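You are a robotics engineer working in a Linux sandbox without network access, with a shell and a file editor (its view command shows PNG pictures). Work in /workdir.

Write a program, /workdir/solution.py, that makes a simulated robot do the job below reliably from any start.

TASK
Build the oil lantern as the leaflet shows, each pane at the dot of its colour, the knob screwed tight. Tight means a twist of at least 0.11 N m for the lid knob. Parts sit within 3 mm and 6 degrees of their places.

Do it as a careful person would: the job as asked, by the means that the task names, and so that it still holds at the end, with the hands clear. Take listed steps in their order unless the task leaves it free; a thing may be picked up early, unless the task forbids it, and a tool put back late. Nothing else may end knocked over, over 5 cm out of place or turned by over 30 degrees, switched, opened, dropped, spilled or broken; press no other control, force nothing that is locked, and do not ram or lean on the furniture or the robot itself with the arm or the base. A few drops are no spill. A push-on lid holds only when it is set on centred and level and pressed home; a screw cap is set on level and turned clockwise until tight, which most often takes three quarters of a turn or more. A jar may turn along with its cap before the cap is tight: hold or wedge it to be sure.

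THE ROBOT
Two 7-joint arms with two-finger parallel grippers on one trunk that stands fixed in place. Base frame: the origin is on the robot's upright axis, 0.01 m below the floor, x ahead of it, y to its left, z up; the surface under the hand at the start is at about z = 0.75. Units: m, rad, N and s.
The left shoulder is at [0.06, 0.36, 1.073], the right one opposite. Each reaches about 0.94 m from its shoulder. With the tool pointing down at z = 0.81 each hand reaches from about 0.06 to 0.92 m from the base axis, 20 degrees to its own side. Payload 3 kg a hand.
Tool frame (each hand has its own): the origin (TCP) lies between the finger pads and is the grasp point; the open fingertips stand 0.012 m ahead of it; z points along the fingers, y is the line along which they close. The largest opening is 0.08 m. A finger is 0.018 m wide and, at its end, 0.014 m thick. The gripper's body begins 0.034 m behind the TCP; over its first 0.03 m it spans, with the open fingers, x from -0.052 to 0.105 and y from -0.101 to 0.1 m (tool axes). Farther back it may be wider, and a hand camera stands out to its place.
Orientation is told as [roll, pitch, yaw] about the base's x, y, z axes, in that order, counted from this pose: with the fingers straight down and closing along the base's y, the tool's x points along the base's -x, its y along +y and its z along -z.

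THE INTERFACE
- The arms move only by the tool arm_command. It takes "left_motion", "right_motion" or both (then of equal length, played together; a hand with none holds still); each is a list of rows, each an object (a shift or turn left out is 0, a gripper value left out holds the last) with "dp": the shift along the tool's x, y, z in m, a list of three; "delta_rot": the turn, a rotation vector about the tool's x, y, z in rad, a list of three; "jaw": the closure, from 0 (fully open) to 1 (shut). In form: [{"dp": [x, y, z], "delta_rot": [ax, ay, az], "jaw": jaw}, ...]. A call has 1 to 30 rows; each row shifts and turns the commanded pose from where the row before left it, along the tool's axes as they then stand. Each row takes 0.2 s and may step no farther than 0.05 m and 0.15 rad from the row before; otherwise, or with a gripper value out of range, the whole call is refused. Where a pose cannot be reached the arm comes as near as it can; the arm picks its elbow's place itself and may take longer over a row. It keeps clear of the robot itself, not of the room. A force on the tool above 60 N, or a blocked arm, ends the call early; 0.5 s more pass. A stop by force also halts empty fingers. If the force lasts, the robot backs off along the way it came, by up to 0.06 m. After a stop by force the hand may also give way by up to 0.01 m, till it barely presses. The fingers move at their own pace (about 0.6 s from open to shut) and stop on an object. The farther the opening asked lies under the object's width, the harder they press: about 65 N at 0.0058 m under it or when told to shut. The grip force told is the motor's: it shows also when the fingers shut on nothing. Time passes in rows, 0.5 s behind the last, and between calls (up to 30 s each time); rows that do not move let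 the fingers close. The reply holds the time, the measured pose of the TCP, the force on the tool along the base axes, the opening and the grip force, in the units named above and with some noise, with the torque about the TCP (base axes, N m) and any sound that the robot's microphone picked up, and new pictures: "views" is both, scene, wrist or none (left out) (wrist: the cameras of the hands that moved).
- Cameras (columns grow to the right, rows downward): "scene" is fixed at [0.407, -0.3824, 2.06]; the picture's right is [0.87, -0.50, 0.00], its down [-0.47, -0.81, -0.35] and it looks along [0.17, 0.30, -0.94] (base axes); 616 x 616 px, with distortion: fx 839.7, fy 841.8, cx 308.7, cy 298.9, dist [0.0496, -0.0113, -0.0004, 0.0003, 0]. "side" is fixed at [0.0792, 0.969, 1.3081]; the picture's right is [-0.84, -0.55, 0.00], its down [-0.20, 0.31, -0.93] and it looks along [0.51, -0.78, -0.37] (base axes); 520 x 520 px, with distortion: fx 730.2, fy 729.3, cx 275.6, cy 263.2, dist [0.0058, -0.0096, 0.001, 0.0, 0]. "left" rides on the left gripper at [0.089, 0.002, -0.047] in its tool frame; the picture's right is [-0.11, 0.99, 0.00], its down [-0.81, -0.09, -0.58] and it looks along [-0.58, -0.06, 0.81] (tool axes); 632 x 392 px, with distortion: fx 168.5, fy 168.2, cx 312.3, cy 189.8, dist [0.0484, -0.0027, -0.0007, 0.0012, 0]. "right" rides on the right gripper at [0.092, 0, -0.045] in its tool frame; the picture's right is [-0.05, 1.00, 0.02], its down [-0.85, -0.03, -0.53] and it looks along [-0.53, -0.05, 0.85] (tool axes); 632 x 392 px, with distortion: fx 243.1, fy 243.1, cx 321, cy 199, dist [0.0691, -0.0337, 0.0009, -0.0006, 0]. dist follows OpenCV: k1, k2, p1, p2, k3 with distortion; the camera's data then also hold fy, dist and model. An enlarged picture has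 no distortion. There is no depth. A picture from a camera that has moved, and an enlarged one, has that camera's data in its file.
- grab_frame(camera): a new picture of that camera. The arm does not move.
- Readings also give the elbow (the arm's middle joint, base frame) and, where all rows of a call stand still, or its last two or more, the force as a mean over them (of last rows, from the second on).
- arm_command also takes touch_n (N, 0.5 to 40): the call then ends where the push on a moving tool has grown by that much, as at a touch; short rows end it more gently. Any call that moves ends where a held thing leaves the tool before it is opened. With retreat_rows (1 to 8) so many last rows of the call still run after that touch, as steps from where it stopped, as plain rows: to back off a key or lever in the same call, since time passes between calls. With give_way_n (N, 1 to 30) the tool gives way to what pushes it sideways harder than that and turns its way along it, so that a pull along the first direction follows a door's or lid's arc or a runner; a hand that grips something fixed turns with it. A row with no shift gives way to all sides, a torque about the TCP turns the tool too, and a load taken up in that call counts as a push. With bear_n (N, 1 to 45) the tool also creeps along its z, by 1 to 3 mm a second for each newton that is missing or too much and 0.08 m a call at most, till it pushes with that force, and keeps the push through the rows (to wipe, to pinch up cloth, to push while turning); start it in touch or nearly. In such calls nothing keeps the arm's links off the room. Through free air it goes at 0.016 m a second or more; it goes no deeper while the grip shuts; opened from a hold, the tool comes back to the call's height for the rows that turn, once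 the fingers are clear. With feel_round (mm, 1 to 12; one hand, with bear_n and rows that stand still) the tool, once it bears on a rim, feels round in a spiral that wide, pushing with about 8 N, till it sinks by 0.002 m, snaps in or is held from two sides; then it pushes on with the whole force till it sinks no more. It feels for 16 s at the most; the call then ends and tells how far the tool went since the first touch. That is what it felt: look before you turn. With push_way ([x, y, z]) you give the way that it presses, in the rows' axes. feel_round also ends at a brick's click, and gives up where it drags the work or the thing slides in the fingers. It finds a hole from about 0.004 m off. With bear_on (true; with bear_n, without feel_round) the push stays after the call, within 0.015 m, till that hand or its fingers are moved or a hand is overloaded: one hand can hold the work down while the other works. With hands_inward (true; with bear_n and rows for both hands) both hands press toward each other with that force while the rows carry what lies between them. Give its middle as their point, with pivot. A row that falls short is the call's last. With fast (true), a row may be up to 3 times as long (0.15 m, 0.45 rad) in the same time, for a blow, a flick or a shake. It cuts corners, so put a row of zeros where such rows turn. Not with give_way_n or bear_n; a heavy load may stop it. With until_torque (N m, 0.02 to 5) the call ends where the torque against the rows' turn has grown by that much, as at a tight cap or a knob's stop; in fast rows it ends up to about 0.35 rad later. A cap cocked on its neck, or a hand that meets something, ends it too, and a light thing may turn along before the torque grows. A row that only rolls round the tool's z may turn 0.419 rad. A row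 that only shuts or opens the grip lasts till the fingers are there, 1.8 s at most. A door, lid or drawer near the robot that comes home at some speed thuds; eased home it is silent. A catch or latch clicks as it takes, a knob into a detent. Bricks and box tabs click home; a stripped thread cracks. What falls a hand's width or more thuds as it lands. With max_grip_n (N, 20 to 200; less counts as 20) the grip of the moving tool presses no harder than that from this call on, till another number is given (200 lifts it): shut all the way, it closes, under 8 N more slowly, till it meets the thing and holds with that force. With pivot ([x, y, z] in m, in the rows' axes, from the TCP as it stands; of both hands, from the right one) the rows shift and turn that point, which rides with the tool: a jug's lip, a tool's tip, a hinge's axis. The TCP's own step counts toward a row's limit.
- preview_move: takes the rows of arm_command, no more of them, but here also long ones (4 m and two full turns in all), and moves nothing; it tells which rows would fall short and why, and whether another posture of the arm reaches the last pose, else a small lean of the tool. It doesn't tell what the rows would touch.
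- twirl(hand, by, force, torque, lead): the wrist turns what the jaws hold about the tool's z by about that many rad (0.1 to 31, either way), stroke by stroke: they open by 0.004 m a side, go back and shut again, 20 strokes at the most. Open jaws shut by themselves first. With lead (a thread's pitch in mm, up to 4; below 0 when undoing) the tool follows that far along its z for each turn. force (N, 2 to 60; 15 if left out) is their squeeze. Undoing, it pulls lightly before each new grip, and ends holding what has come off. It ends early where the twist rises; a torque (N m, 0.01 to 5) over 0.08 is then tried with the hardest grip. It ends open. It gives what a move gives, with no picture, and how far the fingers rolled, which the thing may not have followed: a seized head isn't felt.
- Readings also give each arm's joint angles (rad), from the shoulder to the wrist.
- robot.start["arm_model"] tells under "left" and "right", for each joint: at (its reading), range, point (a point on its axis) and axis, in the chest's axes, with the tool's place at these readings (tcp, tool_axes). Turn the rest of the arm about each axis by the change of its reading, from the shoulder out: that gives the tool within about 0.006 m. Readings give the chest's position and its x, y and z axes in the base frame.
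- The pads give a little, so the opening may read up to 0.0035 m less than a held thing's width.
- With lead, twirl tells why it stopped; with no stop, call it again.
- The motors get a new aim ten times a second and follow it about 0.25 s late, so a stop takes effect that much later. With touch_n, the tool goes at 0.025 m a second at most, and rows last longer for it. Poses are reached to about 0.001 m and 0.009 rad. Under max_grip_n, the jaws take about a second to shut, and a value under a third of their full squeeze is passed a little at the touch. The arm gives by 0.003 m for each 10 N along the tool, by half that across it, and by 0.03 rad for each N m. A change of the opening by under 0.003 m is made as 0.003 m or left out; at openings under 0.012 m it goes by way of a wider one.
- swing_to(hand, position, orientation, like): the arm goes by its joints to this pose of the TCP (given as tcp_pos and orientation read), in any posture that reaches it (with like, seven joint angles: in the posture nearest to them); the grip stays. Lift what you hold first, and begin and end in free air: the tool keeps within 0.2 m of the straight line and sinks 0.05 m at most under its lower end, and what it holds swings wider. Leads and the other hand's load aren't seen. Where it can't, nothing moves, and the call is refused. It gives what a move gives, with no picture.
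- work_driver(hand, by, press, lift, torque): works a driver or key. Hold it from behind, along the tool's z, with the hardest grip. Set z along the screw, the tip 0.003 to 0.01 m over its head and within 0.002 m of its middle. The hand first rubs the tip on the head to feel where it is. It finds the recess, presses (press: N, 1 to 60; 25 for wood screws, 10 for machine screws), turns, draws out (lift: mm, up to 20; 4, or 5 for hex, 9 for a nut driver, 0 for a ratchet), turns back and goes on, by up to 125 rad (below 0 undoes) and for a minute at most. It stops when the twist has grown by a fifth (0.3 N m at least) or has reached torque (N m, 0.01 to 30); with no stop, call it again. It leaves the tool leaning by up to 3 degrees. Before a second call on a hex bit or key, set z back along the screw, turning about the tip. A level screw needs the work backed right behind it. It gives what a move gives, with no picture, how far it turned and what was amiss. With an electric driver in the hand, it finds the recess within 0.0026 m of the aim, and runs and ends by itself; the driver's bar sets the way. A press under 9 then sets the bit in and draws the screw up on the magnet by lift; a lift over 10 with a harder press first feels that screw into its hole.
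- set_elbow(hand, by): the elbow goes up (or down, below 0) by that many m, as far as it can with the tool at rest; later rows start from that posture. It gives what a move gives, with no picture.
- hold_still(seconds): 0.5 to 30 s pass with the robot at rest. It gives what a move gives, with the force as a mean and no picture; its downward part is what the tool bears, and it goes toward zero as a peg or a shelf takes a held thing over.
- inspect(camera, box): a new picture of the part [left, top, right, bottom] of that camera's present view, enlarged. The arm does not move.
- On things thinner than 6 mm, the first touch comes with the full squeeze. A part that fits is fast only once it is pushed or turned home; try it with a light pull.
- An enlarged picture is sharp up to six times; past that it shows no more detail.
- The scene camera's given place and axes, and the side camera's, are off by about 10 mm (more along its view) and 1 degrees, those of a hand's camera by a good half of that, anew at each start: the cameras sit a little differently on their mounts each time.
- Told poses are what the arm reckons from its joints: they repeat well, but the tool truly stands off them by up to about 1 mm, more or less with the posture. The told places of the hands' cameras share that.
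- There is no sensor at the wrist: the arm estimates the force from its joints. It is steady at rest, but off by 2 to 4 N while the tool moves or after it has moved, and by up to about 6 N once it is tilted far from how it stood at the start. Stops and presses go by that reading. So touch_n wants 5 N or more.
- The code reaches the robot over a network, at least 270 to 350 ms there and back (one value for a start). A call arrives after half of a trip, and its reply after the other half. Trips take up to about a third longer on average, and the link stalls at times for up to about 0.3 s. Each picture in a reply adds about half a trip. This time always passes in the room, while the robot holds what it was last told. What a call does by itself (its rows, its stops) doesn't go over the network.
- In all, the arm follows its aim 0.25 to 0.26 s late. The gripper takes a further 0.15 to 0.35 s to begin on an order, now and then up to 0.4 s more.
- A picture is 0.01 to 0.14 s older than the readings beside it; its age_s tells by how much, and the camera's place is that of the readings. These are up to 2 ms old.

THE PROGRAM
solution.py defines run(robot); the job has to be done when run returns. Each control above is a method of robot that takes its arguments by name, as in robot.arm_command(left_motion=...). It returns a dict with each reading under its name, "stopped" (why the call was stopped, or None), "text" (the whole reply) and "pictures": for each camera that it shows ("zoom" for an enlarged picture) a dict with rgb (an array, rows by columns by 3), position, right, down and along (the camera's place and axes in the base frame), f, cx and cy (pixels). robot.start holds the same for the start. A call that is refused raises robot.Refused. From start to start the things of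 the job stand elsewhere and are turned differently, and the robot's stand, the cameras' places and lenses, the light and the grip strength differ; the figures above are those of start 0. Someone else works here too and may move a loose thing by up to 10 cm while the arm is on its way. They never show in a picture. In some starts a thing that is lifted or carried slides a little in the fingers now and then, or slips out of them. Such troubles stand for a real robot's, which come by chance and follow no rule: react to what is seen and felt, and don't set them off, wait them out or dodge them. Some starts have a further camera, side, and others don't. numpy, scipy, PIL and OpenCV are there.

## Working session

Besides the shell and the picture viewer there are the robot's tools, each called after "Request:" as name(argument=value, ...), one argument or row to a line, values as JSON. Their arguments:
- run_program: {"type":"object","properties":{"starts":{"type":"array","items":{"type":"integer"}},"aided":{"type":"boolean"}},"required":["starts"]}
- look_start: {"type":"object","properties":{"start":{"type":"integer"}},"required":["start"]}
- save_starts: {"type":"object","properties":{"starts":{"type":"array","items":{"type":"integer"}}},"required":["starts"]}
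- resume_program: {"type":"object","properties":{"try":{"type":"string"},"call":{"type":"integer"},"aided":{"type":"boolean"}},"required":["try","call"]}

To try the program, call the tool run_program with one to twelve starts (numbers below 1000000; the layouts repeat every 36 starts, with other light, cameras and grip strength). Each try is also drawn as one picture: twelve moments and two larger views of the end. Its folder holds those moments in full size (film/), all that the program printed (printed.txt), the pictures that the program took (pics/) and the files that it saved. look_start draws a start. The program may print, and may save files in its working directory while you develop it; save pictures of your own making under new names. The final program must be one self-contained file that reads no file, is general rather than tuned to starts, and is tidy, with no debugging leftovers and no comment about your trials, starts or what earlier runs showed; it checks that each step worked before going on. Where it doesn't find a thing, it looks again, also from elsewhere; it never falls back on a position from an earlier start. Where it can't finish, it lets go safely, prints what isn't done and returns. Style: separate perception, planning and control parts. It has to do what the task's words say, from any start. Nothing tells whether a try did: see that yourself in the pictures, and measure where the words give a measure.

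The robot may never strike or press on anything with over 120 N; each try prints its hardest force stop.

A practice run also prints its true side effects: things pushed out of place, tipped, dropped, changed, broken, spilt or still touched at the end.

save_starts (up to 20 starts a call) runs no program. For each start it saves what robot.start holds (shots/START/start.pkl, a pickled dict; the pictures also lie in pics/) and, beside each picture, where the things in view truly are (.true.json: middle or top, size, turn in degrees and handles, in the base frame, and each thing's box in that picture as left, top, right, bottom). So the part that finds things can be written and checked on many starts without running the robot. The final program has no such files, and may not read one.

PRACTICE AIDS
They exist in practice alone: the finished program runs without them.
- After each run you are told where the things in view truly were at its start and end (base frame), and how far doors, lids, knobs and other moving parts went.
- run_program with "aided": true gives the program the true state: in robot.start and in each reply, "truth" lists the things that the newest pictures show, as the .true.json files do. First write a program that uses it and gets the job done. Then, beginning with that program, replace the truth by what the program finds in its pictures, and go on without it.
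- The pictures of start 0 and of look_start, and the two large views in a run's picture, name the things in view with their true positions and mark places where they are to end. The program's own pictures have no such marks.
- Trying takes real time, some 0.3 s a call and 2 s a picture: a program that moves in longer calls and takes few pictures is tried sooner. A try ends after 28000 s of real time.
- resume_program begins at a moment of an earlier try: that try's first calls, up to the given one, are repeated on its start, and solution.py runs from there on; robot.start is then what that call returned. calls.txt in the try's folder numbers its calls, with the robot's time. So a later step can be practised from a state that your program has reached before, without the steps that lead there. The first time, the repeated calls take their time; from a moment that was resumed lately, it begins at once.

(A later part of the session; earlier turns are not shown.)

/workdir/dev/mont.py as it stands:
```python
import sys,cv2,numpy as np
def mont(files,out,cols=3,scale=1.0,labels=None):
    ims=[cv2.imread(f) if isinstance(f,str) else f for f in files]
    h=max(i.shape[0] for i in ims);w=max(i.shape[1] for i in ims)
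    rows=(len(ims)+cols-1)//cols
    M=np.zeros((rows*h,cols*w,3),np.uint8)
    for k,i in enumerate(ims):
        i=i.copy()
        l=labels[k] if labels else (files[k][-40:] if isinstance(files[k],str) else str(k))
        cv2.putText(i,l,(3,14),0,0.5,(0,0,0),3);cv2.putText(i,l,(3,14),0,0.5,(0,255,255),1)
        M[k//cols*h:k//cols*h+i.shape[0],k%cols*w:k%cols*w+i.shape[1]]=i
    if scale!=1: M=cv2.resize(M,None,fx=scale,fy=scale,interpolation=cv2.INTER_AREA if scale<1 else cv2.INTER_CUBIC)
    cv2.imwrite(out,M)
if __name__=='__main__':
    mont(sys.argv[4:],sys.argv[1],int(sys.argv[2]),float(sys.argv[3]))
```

View /workdir/view/m1.png

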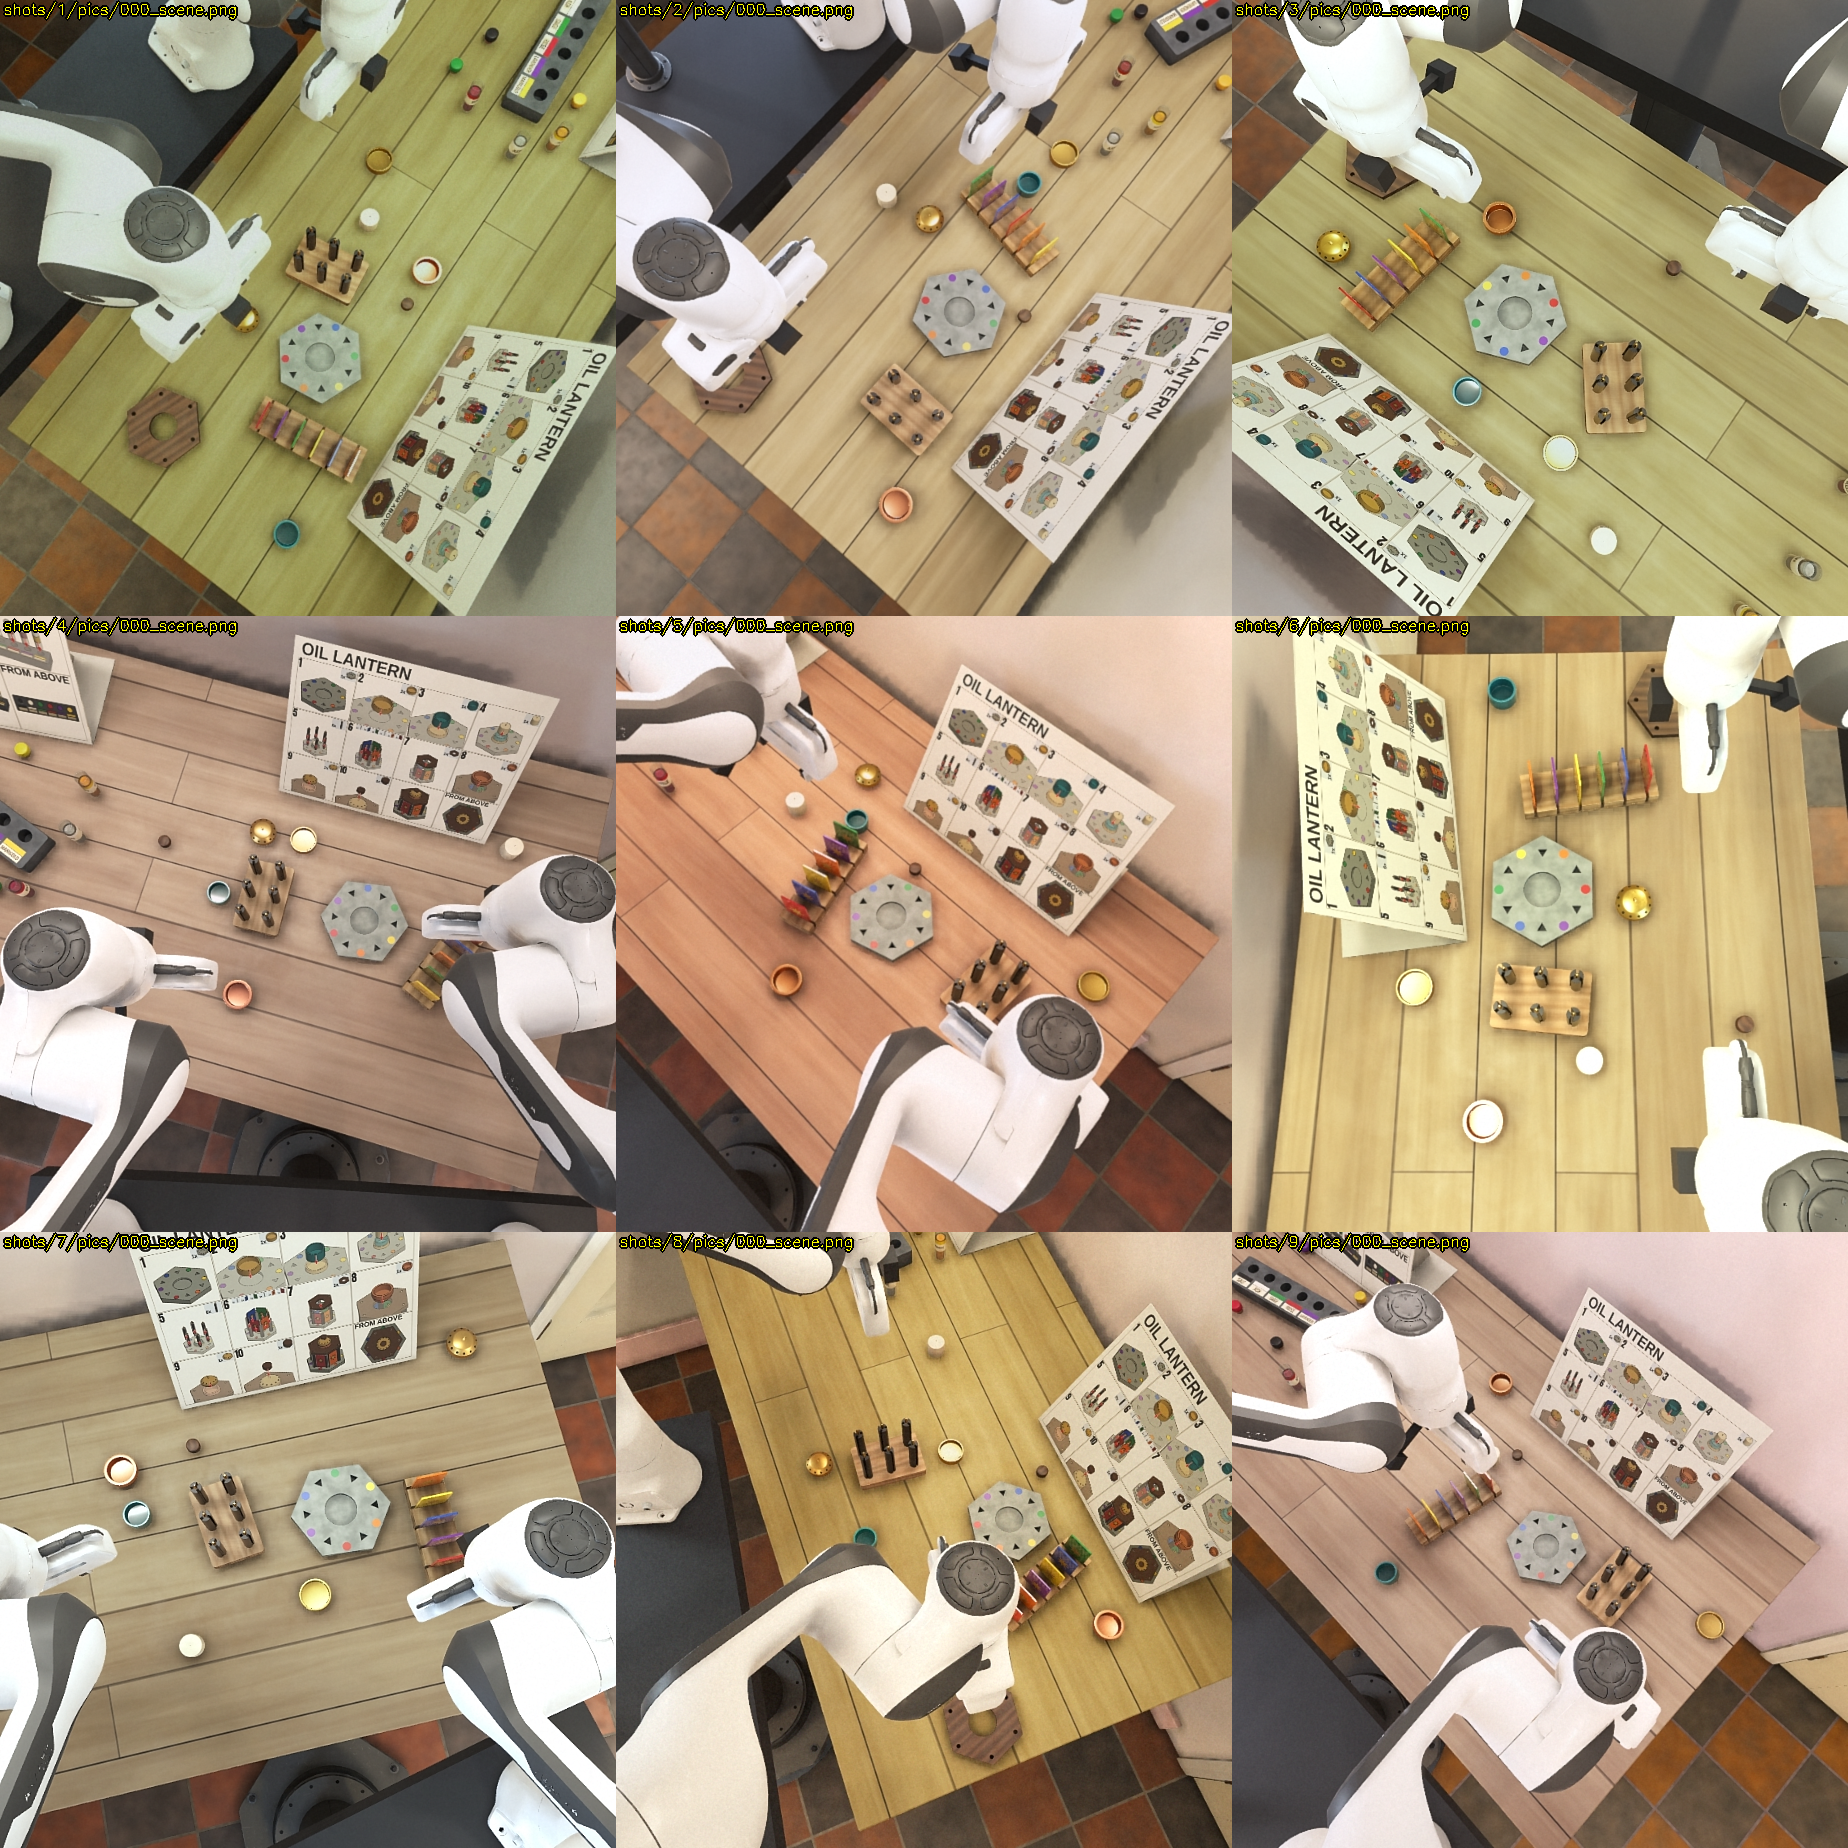

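View /workdir/view/m2.png

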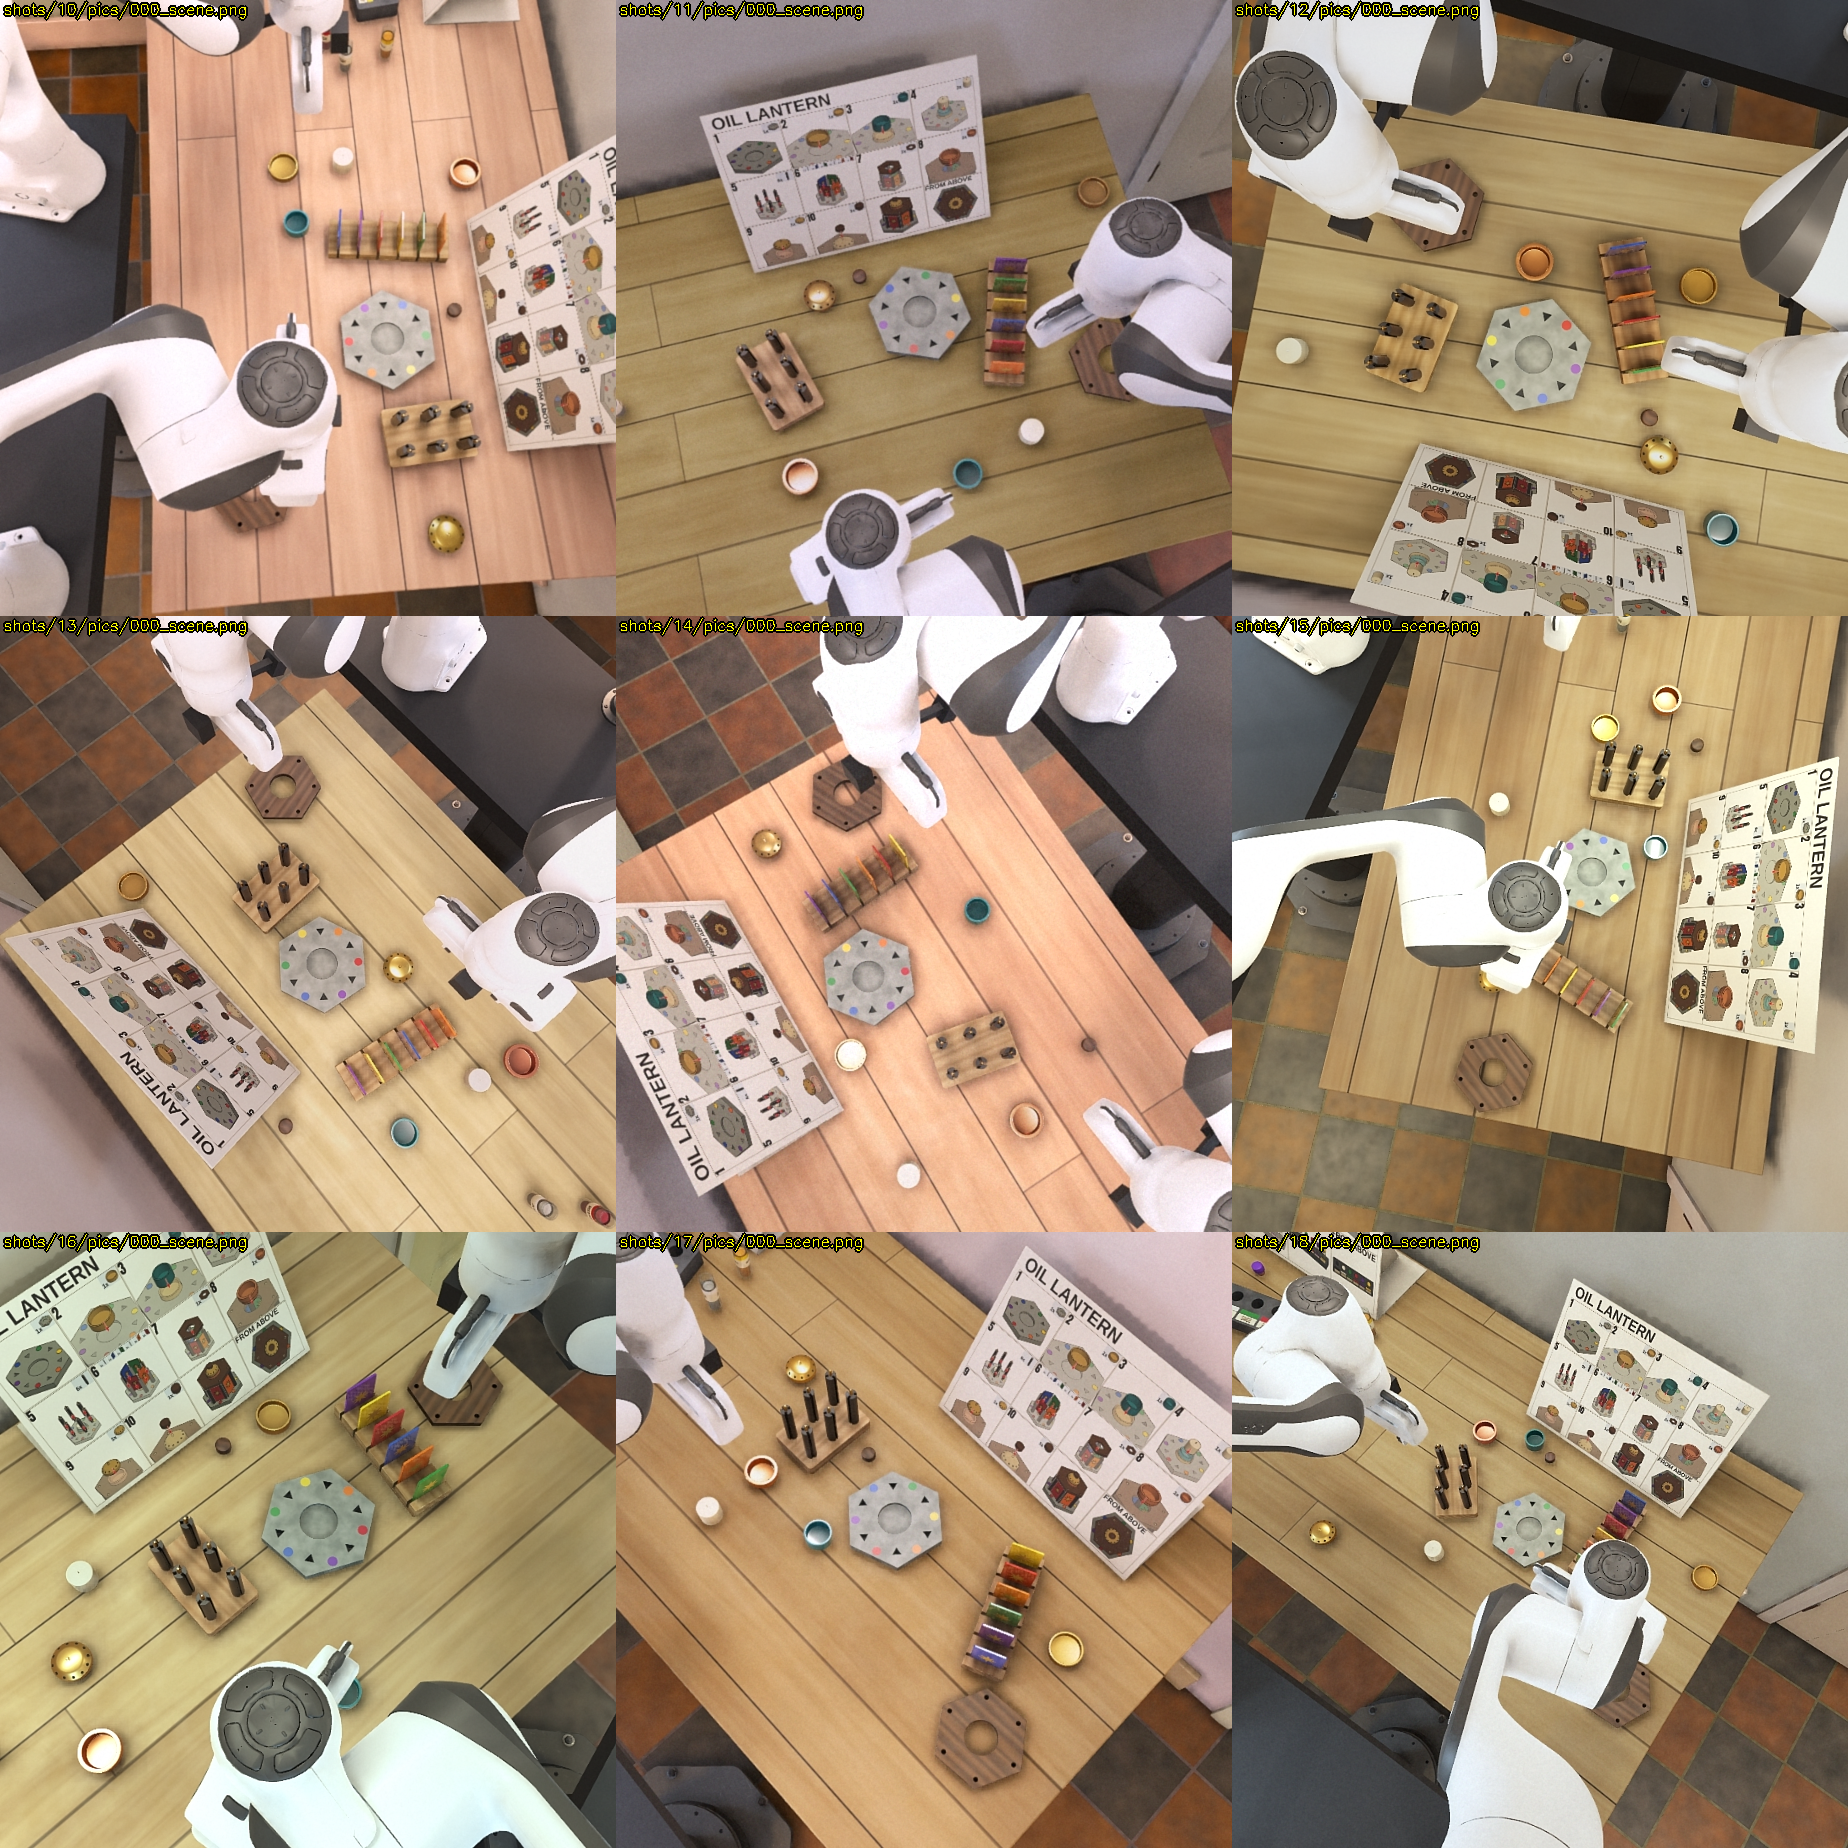

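```bash
cd /workdir; cat > solution.py <<'E'
import numpy as np, pickle
def run(robot):
    print(robot.start.get('truth'))
    print([m for m in dir(robot) if not m.startswith('_')])
    out=[]
    for cam,box in [('scene',[270,10,570,240]),('scene',[285,30,425,130]),('scene',[410,55,560,160]),('scene',[275,85,410,200]),('scene',[380,115,530,230]),
       ('scene',[315,255,415,355]),('scene',[205,225,305,325]),('scene',[240,190,325,250]),('scene',[144,205,184,245]),('scene',[212,353,262,403])]:
        r=robot.inspect(camera=cam,box=box)
        p=r['pictures']['zoom']
        print(r['text'])
        print({a:(b.shape if a=='rgb' else b) for a,b in p.items()})
        print(r.get('truth'))
E
```

```text
(no output)
```

Request:
run_program(
  starts=[4],
  aided=true,
)

```text
start 4: the program ran to its end; ended at 4 s after 10 calls; force stops 0; side effects: none; picture: runs/002_start4/film.png
truly, at the start (base frame, m): grooved post middle [0.64, 0.15, 0.798], turned -158.0 degrees; grooved post middle [0.63, 0.102, 0.798], turned -31.0 degrees; grooved post middle [0.686, 0.141, 0.798], turned 62.0 degrees; grooved post middle [0.676, 0.093, 0.798], turned 169.0 degrees; grooved post middle [0.732, 0.132, 0.798], turned -171.0 degrees; grooved post middle [0.722, 0.084, 0.798], turned 84.0 degrees; red pane middle [0.623, -0.267, 0.783], turned -127.0 degrees; orange pane middle [0.569, -0.227, 0.783], turned -127.0 degrees; yellow pane middle [0.516, -0.187, 0.783], turned 53.0 degrees; green pane middle [0.542, -0.207, 0.783], turned -127.0 degrees; blue pane middle [0.596, -0.247, 0.783], turned -127.0 degrees; purple pane middle [0.65, -0.287, 0.783], turned 53.0 degrees; drip dish middle [0.801, 0.047, 0.746], turned -101.0 degrees;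 candle cup middle [0.685, 0.204, 0.75], turned 24.0 degrees; votive candle middle [0.8, -0.356, 0.755], turned 47.0 degrees; lantern crown middle [0.497, -0.344, 0.744], turned -115.0 degrees
truly, at the end (base frame, m): grooved post middle [0.64, 0.15, 0.798], turned -158.0 degrees; grooved post middle [0.63, 0.102, 0.798], turned -31.0 degrees; grooved post middle [0.686, 0.141, 0.798], turned 62.0 degrees; grooved post middle [0.676, 0.093, 0.798], turned 169.0 degrees; grooved post middle [0.732, 0.132, 0.798], turned -171.0 degrees; grooved post middle [0.722, 0.084, 0.798], turned 84.0 degrees; red pane middle [0.623, -0.267, 0.783], turned -127.0 degrees; orange pane middle [0.569, -0.227, 0.783], turned -127.0 degrees; yellow pane middle [0.516, -0.187, 0.783], turned 53.0 degrees; green pane middle [0.542, -0.207, 0.783], turned -127.0 degrees; blue pane middle [0.596, -0.247, 0.783], turned -127.0 degrees; purple pane middle [0.65, -0.287, 0.783], turned 53.0 degrees; drip dish middle [0.801, 0.047, 0.746], turned -101.0 degrees; candle cup middle [0.685, 0.204, 0.75], turned 24.0 degrees; votive candle middle [0.8, -0.356, 0.755], turned 47.0 degrees; lantern crown middle [0.497, -0.344, 0.744], turned -115.0 degrees
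22, -0.9981,  0.    ]), 'down': array([-0.9833, -0.0613, -0.1716]), 'along': array([ 0.1713,  0.0107, -0.9852]), 'f': 6820.5, 'cx': 1185.9, 'cy': -599.3, 'age_s': 0.093, 'rgb': (616, 616, 3)}
[{'name': 'grooved post', 'centre': [0.64, 0.15, 0.798], 'size': [0.018, 0.018, 0.105], 'yaw': -158.0, 'tilt': 0, 'foot_top_z': [0.746, 0.851]}, {'name': 'grooved post', 'centre': [0.63, 0.102, 0.798], 'size': [0.018, 0.018, 0.105], 'yaw': -31.0, 'tilt': 0, 'foot_top_z': [0.746, 0.851]}, {'name': 'grooved post', 'centre': [0.686, 0.141, 0.798], 'size': [0.018, 0.018, 0.105], 'yaw': 62.0, 'tilt': 0, 'foot_top_z': [0.746, 0.851]}, {'name': 'grooved post', 'centre': [0.676, 0.093, 0.798], 'size': [0.018, 0.018, 0.105], 'yaw': 169.0, 'tilt': 0, 'foot_top_z': [0.746, 0.851]}, {'name': 'grooved post', 'centre': [0.732, 0.132, 0.798], 'size': [0.018, 0.018, 0.105], 'yaw': -171.0, 'tilt': 0, 'foot_top_z': [0.746, 0.851]}, {'name': 'grooved post', 'centre': [0.722, 0.084, 0.798], 'size': [0.018, 0.018, 0.105], 'yaw': 84.0, 'tilt': 0, 'foot_top_z': [0.746, 0.851]}, {'name': 'red pane', 'centre': [0.623, -0.267, 0.783], 'size': [0.049, 0.003, 0.077], 'yaw': -127.0, 'tilt': 0, 'foot_top_z': [0.744, 0.821]}, {'name': 'orange pane', 'centre': [0.569, -0.227, 0.783], 'size': [0.049, 0.003, 0.077], 'yaw': -127.0, 'tilt': 0, 'foot_top_z': [0.744, 0.821]}, {'name': 'yellow pane', 'centre': [0.516, -0.187, 0.783], 'size': [0.049, 0.003, 0.077], 'yaw': 53.0, 'tilt': 0, 'foot_top_z': [0.744, 0.821]}, {'name': 'green pane', 'centre': [0.542, -0.207, 0.783], 'size': [0.049, 0.003, 0.077], 'yaw': -127.0, 'tilt': 0, 'foot_top_z': [0.744, 0.821]}, {'name': 'blue pane', 'centre': [0.596, -0.247, 0.783], 'size': [0.049, 0.003, 0.077], 'yaw': -127.0, 'tilt': 0, 'foot_top_z': [0.744, 0.821]}, {'name': 'purple pane',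 'centre': [0.65, -0.287, 0.783], 'size': [0.049, 0.003, 0.077], 'yaw': 53.0, 'tilt': 0, 'foot_top_z': [0.744, 0.821]}, {'name': 'drip dish', 'centre': [0.801, 0.047, 0.746], 'size': [0.052, 0.052, 0.015], 'yaw': -101.0, 'tilt': 0, 'foot_top_z': [0.739, 0.754]}, {'name': 'candle cup', 'centre': [0.685, 0.204, 0.75], 'size': [0.044, 0.044, 0.022], 'yaw': 24.0, 'tilt': 0, 'foot_top_z': [0.739, 0.761]}, {'name': 'votive candle', 'centre': [0.8, -0.356, 0.755], 'size': [0.036, 0.036, 0.033], 'yaw': 47.0, 'tilt': 0, 'foot_top_z': [0.739, 0.771]}, {'name': 'lantern crown', 'centre': [0.497, -0.344, 0.744], 'size': [0.142, 0.123, 0.01], 'yaw': -115.0, 'tilt': 0, 'foot_top_z': [0.739, 0.749]}]
```

```bash
cd /workdir; ls -R runs/002_start4; cat runs/002_start4/calls.txt; cut -c1-600 runs/002_start4/printed.txt | head -20; python3 dev/mont.py view/m1.png 2 1 runs/002_start4/pics/00[2-5]*.png;python3 dev/mont.py view/m2.png 3 1 runs/002_start4/pics/00[16-9]*.png runs/002_start4/pics/010*.png
```

```text
runs/002_start4:
calls.txt
film
film.png
pics
printed.txt
solution.py

runs/002_start4/film:
00_0s.png
01_0s.png
02_0s.png
03_0s.png
04_0s.png
05_0s.png
06_4s.png
07_4s.png
08_4s.png
09_4s.png
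10_4s.png
11_4s.png

runs/002_start4/pics:
000_left.json
000_left.png
000_right.json
000_right.png
000_scene.json
000_scene.png
000_side.json
000_side.png
001_zoom.json
001_zoom.png
002_zoom.json
002_zoom.png
003_zoom.json
003_zoom.png
004_zoom.json
004_zoom.png
005_zoom.json
005_zoom.png
006_zoom.json
006_zoom.png
007_zoom.json
007_zoom.png
008_zoom.json
008_zoom.png
009_zoom.json
009_zoom.png
010_zoom.json
010_zoom.png
1 0.2 s inspect
2 0.6 s inspect
3 1.0 s inspect
4 1.4 s inspect
5 1.9 s inspect
6 2.3 s inspect
7 2.7 s inspect
8 3.1 s inspect
9 3.5 s inspect
10 4.0 s inspect
[{'name': 'grooved post', 'centre': [0.64, 0.15, 0.798], 'size': [0.018, 0.018, 0.105], 'yaw': -158.0, 'tilt': 0, 'foot_top_z': [0.746, 0.851]}, {'name': 'grooved post', 'centre': [0.63, 0.102, 0.798], 'size': [0.018, 0.018, 0.105], 'yaw': -31.0, 'tilt': 0, 'foot_top_z': [0.746, 0.851]}, {'name': 'grooved post', 'centre': [0.686, 0.141, 0.798], 'size': [0.018, 0.018, 0.105], 'yaw': 62.0, 'tilt': 0, 'foot_top_z': [0.746, 0.851]}, {'name': 'grooved post', 'centre': [0.676, 0.093, 0.798], 'size': [0.018, 0.018, 0.105], 'yaw': 169.0, 'tilt': 0, 'foot_top_z': [0.746, 0.851]}, {'name': 'grooved post
['Refused', 'start']
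2.08 times; it has an f, cx and cy of its own
{'position': array([0.4525, 0.0169, 1.7869]), 'right': array([ 0.0622, -0.9981,  0.    ]), 'down': array([-0.9833, -0.0613, -0.1716]), 'along': array([ 0.1713,  0.0107, -0.9852]), 'f': 1148.4, 'cx': 79.5, 'cy': 640.3, 'age_s': 0.076, 'rgb': (616, 616, 3)}
[{'name': 'grooved post', 'centre': [0.64, 0.15, 0.798], 'size': [0.018, 0.018, 0.105], 'yaw': -158.0, 'tilt': 0, 'foot_top_z': [0.746, 0.851]}, {'name': 'grooved post', 'centre': [0.63, 0.102, 0.798], 'size': [0.018, 0.018, 0.105], 'yaw': -31.0, 'tilt': 0, 'foot_top_z': [0.746, 0.851]}, {'name': 'grooved post', 'centre': [0.686, 0.141, 0.798], 'size': [0.018, 0.018, 0.105], 'yaw': 62.0, 'tilt': 0, 'foot_top_z': [0.746, 0.851]}, {'name': 'grooved post', 'centre': [0.676, 0.093, 0.798], 'size': [0.018, 0.018, 0.105], 'yaw': 169.0, 'tilt': 0, 'foot_top_z': [0.746, 0.851]}, {'name': 'grooved post
4.44 times; it has an f, cx and cy of its own
{'position': array([0.4525, 0.0169, 1.7869]), 'right': array([ 0.0622, -0.9981,  0.    ]), 'down': array([-0.9833, -0.0613, -0.1716]), 'along': array([ 0.1713,  0.0107, -0.9852]), 'f': 2453.7, 'cx': 102.9, 'cy': 1291.6, 'age_s': 0.074, 'rgb': (616, 616, 3)}
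[{'name': 'grooved post', 'centre': [0.64, 0.15, 0.798], 'size': [0.018, 0.018, 0.105], 'yaw': -158.0, 'tilt': 0, 'foot_top_z': [0.746, 0.851]}, {'name': 'grooved post', 'centre': [0.63, 0.102, 0.798], 'size': [0.018, 0.018, 0.105], 'yaw': -31.0, 'tilt': 0, 'foot_top_z': [0.746, 0.851]}, {'name': 'grooved post', 'centre': [0.686, 0.141, 0.798], 'size': [0.018, 0.018, 0.105], 'yaw': 62.0, 'tilt': 0, 'foot_top_z': [0.746, 0.851]}, {'name': 'grooved post', 'centre': [0.676, 0.093, 0.798], 'size': [0.018, 0.018, 0.105], 'yaw': 169.0, 'tilt': 0, 'foot_top_z': [0.746, 0.851]}, {'name': 'grooved post
4.17 times; it has an f, cx and cy of its own
{'position': array([0.4525, 0.0169, 1.7869]), 'right': array([ 0.0622, -0.9981,  0.    ]), 'down': array([-0.9833, -0.0613, -0.1716]), 'along': array([ 0.1713,  0.0107, -0.9852]), 'f': 2306.9, 'cx': -418.5, 'cy': 1117.7, 'age_s': 0.086, 'rgb': (616, 616, 3)}
[{'name': 'grooved post', 'centre': [0.64, 0.15, 0.798], 'size': [0.018, 0.018, 0.105], 'yaw': -158.0, 'tilt': 0, 'foot_top_z': [0.746, 0.851]}, {'name': 'grooved post', 'centre': [0.63, 0.102, 0.798], 'size': [0.018, 0.018, 0.105], 'yaw': -31.0, 'tilt': 0, 'foot_top_z': [0.746, 0.851]}, {'name': 'grooved post', 'centre': [0.686, 0.141, 0.798], 'size': [0.018, 0.018, 0.105], 'yaw': 62.0, 'tilt': 0, 'foot_top_z': [0.746, 0.851]}, {'name': 'grooved post', 'centre': [0.676, 0.093, 0.798], 'size': [0.018, 0.018, 0.105], 'yaw': 169.0, 'tilt': 0, 'foot_top_z': [0.746, 0.851]}, {'name': 'grooved post
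4.58 times; it has an f, cx and cy of its own
{'position': array([0.4525, 0.0169, 1.7869]), 'right': array([ 0.0622, -0.9981,  0.    ]), 'down': array([-0.9833, -0.0613, -0.1716]), 'along': array([ 0.1713,  0.0107, -0.9852]), 'f': 2532.7, 'cx': 152.5, 'cy': 1043.4, 'age_s': 0.074, 'rgb': (616, 616, 3)}
[{'name': 'grooved post', 'centre': [0.64, 0.15, 0.798], 'size': [0.018, 0.018, 0.105], 'yaw': -158.0, 'tilt': 0, 'foot_top_z': [0.746, 0.851]}, {'name': 'grooved post', 'centre': [0.63, 0.102, 0.798], 'size': [0.018, 0.018, 0.105], 'yaw': -31.0, 'tilt': 0, 'foot_top_z': [0.746, 0.851]}, {'name': 'grooved post', 'centre': [0.686, 0.141, 0.798], 'size': [0.018, 0.018, 0.105], 'yaw': 62.0, 'tilt': 0, 'foot_top_z': [0.746, 0.851]}, {'name': 'grooved post', 'centre': [0.676, 0.093, 0.798], 'size': [0.018, 0.018, 0.105], 'yaw': 169.0, 'tilt': 0, 'foot_top_z': [0.746, 0.851]}, {'name': 'grooved post
4.15 times; it has an f, cx and cy of its own
{'position': array([0.4525, 0.0169, 1.7869]), 'right': array([ 0.0622, -0.9981,  0.    ]), 'down': array([-0.9833, -0.0613, -0.1716]), 'along': array([ 0.1713,  0.0107, -0.9852]), 'f': 2295.6, 'cx': -295.1, 'cy': 850.4, 'age_s': 0.095, 'rgb': (616, 616, 3)}
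[{'name': 'grooved post', 'centre': [0.64, 0.15, 0.798], 'size': [0.018, 0.018, 0.105], 'yaw': -158.0, 'tilt': 0, 'foot_top_z': [0.746, 0.851]}, {'name': 'grooved post', 'centre': [0.63, 0.102, 0.798], 'size': [0.018, 0.018, 0.105], 'yaw': -31.0, 'tilt': 0, 'foot_top_z': [0.746, 0.851]}, {'name': 'grooved post', 'centre': [0.686, 0.141, 0.798], 'size': [0.018, 0.018, 0.105], 'yaw': 62.0, 'tilt': 0, 'foot_top_z': [0.746, 0.851]}, {'name': 'grooved post', 'centre': [0.676, 0.093, 0.798], 'size': [0.018, 0.018, 0.105], 'yaw': 169.0, 'tilt': 0, 'foot_top_z': [0.746, 0.851]}, {'name': 'grooved post
6.16 times; it has an f, cx and cy of its own
{'position': array([0.4525, 0.0169, 1.7869]), 'right': array([ 0.0622, -0.9981,  0.    ]), 'down': array([-0.9833, -0.0613, -0.1716]), 'along': array([ 0.1713,  0.0107, -0.9852]), 'f': 3407.5, 'cx': -40.2, 'cy': 303.7, 'age_s': 0.074, 'rgb': (616, 616, 3)}
[{'name': 'grooved post', 'centre': [0.64, 0.15, 0.798], 'size': [0.018, 0.018, 0.105], 'yaw': -158.0, 'tilt': 0, 'foot_top_z': [0.746, 0.851]}, {'name': 'grooved post', 'centre': [0.63, 0.102, 0.798], 'size': [0.018, 0.018, 0.105], 'yaw': -31.0, 'tilt': 0, 'foot_top_z': [0.746, 0.851]}, {'name': 'grooved post', 'centre': [0.686, 0.141, 0.798], 'size': [0.018, 0.018, 0.105], 'yaw': 62.0, 'tilt': 0, 'foot_top_z': [0.746, 0.851]}, {'name': 'grooved post', 'centre': [0.676, 0.093, 0.798], 'size': [0.018, 0.018, 0.105], 'yaw': 169.0, 'tilt': 0, 'foot_top_z': [0.746, 0.851]}, {'name': 'grooved post
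```

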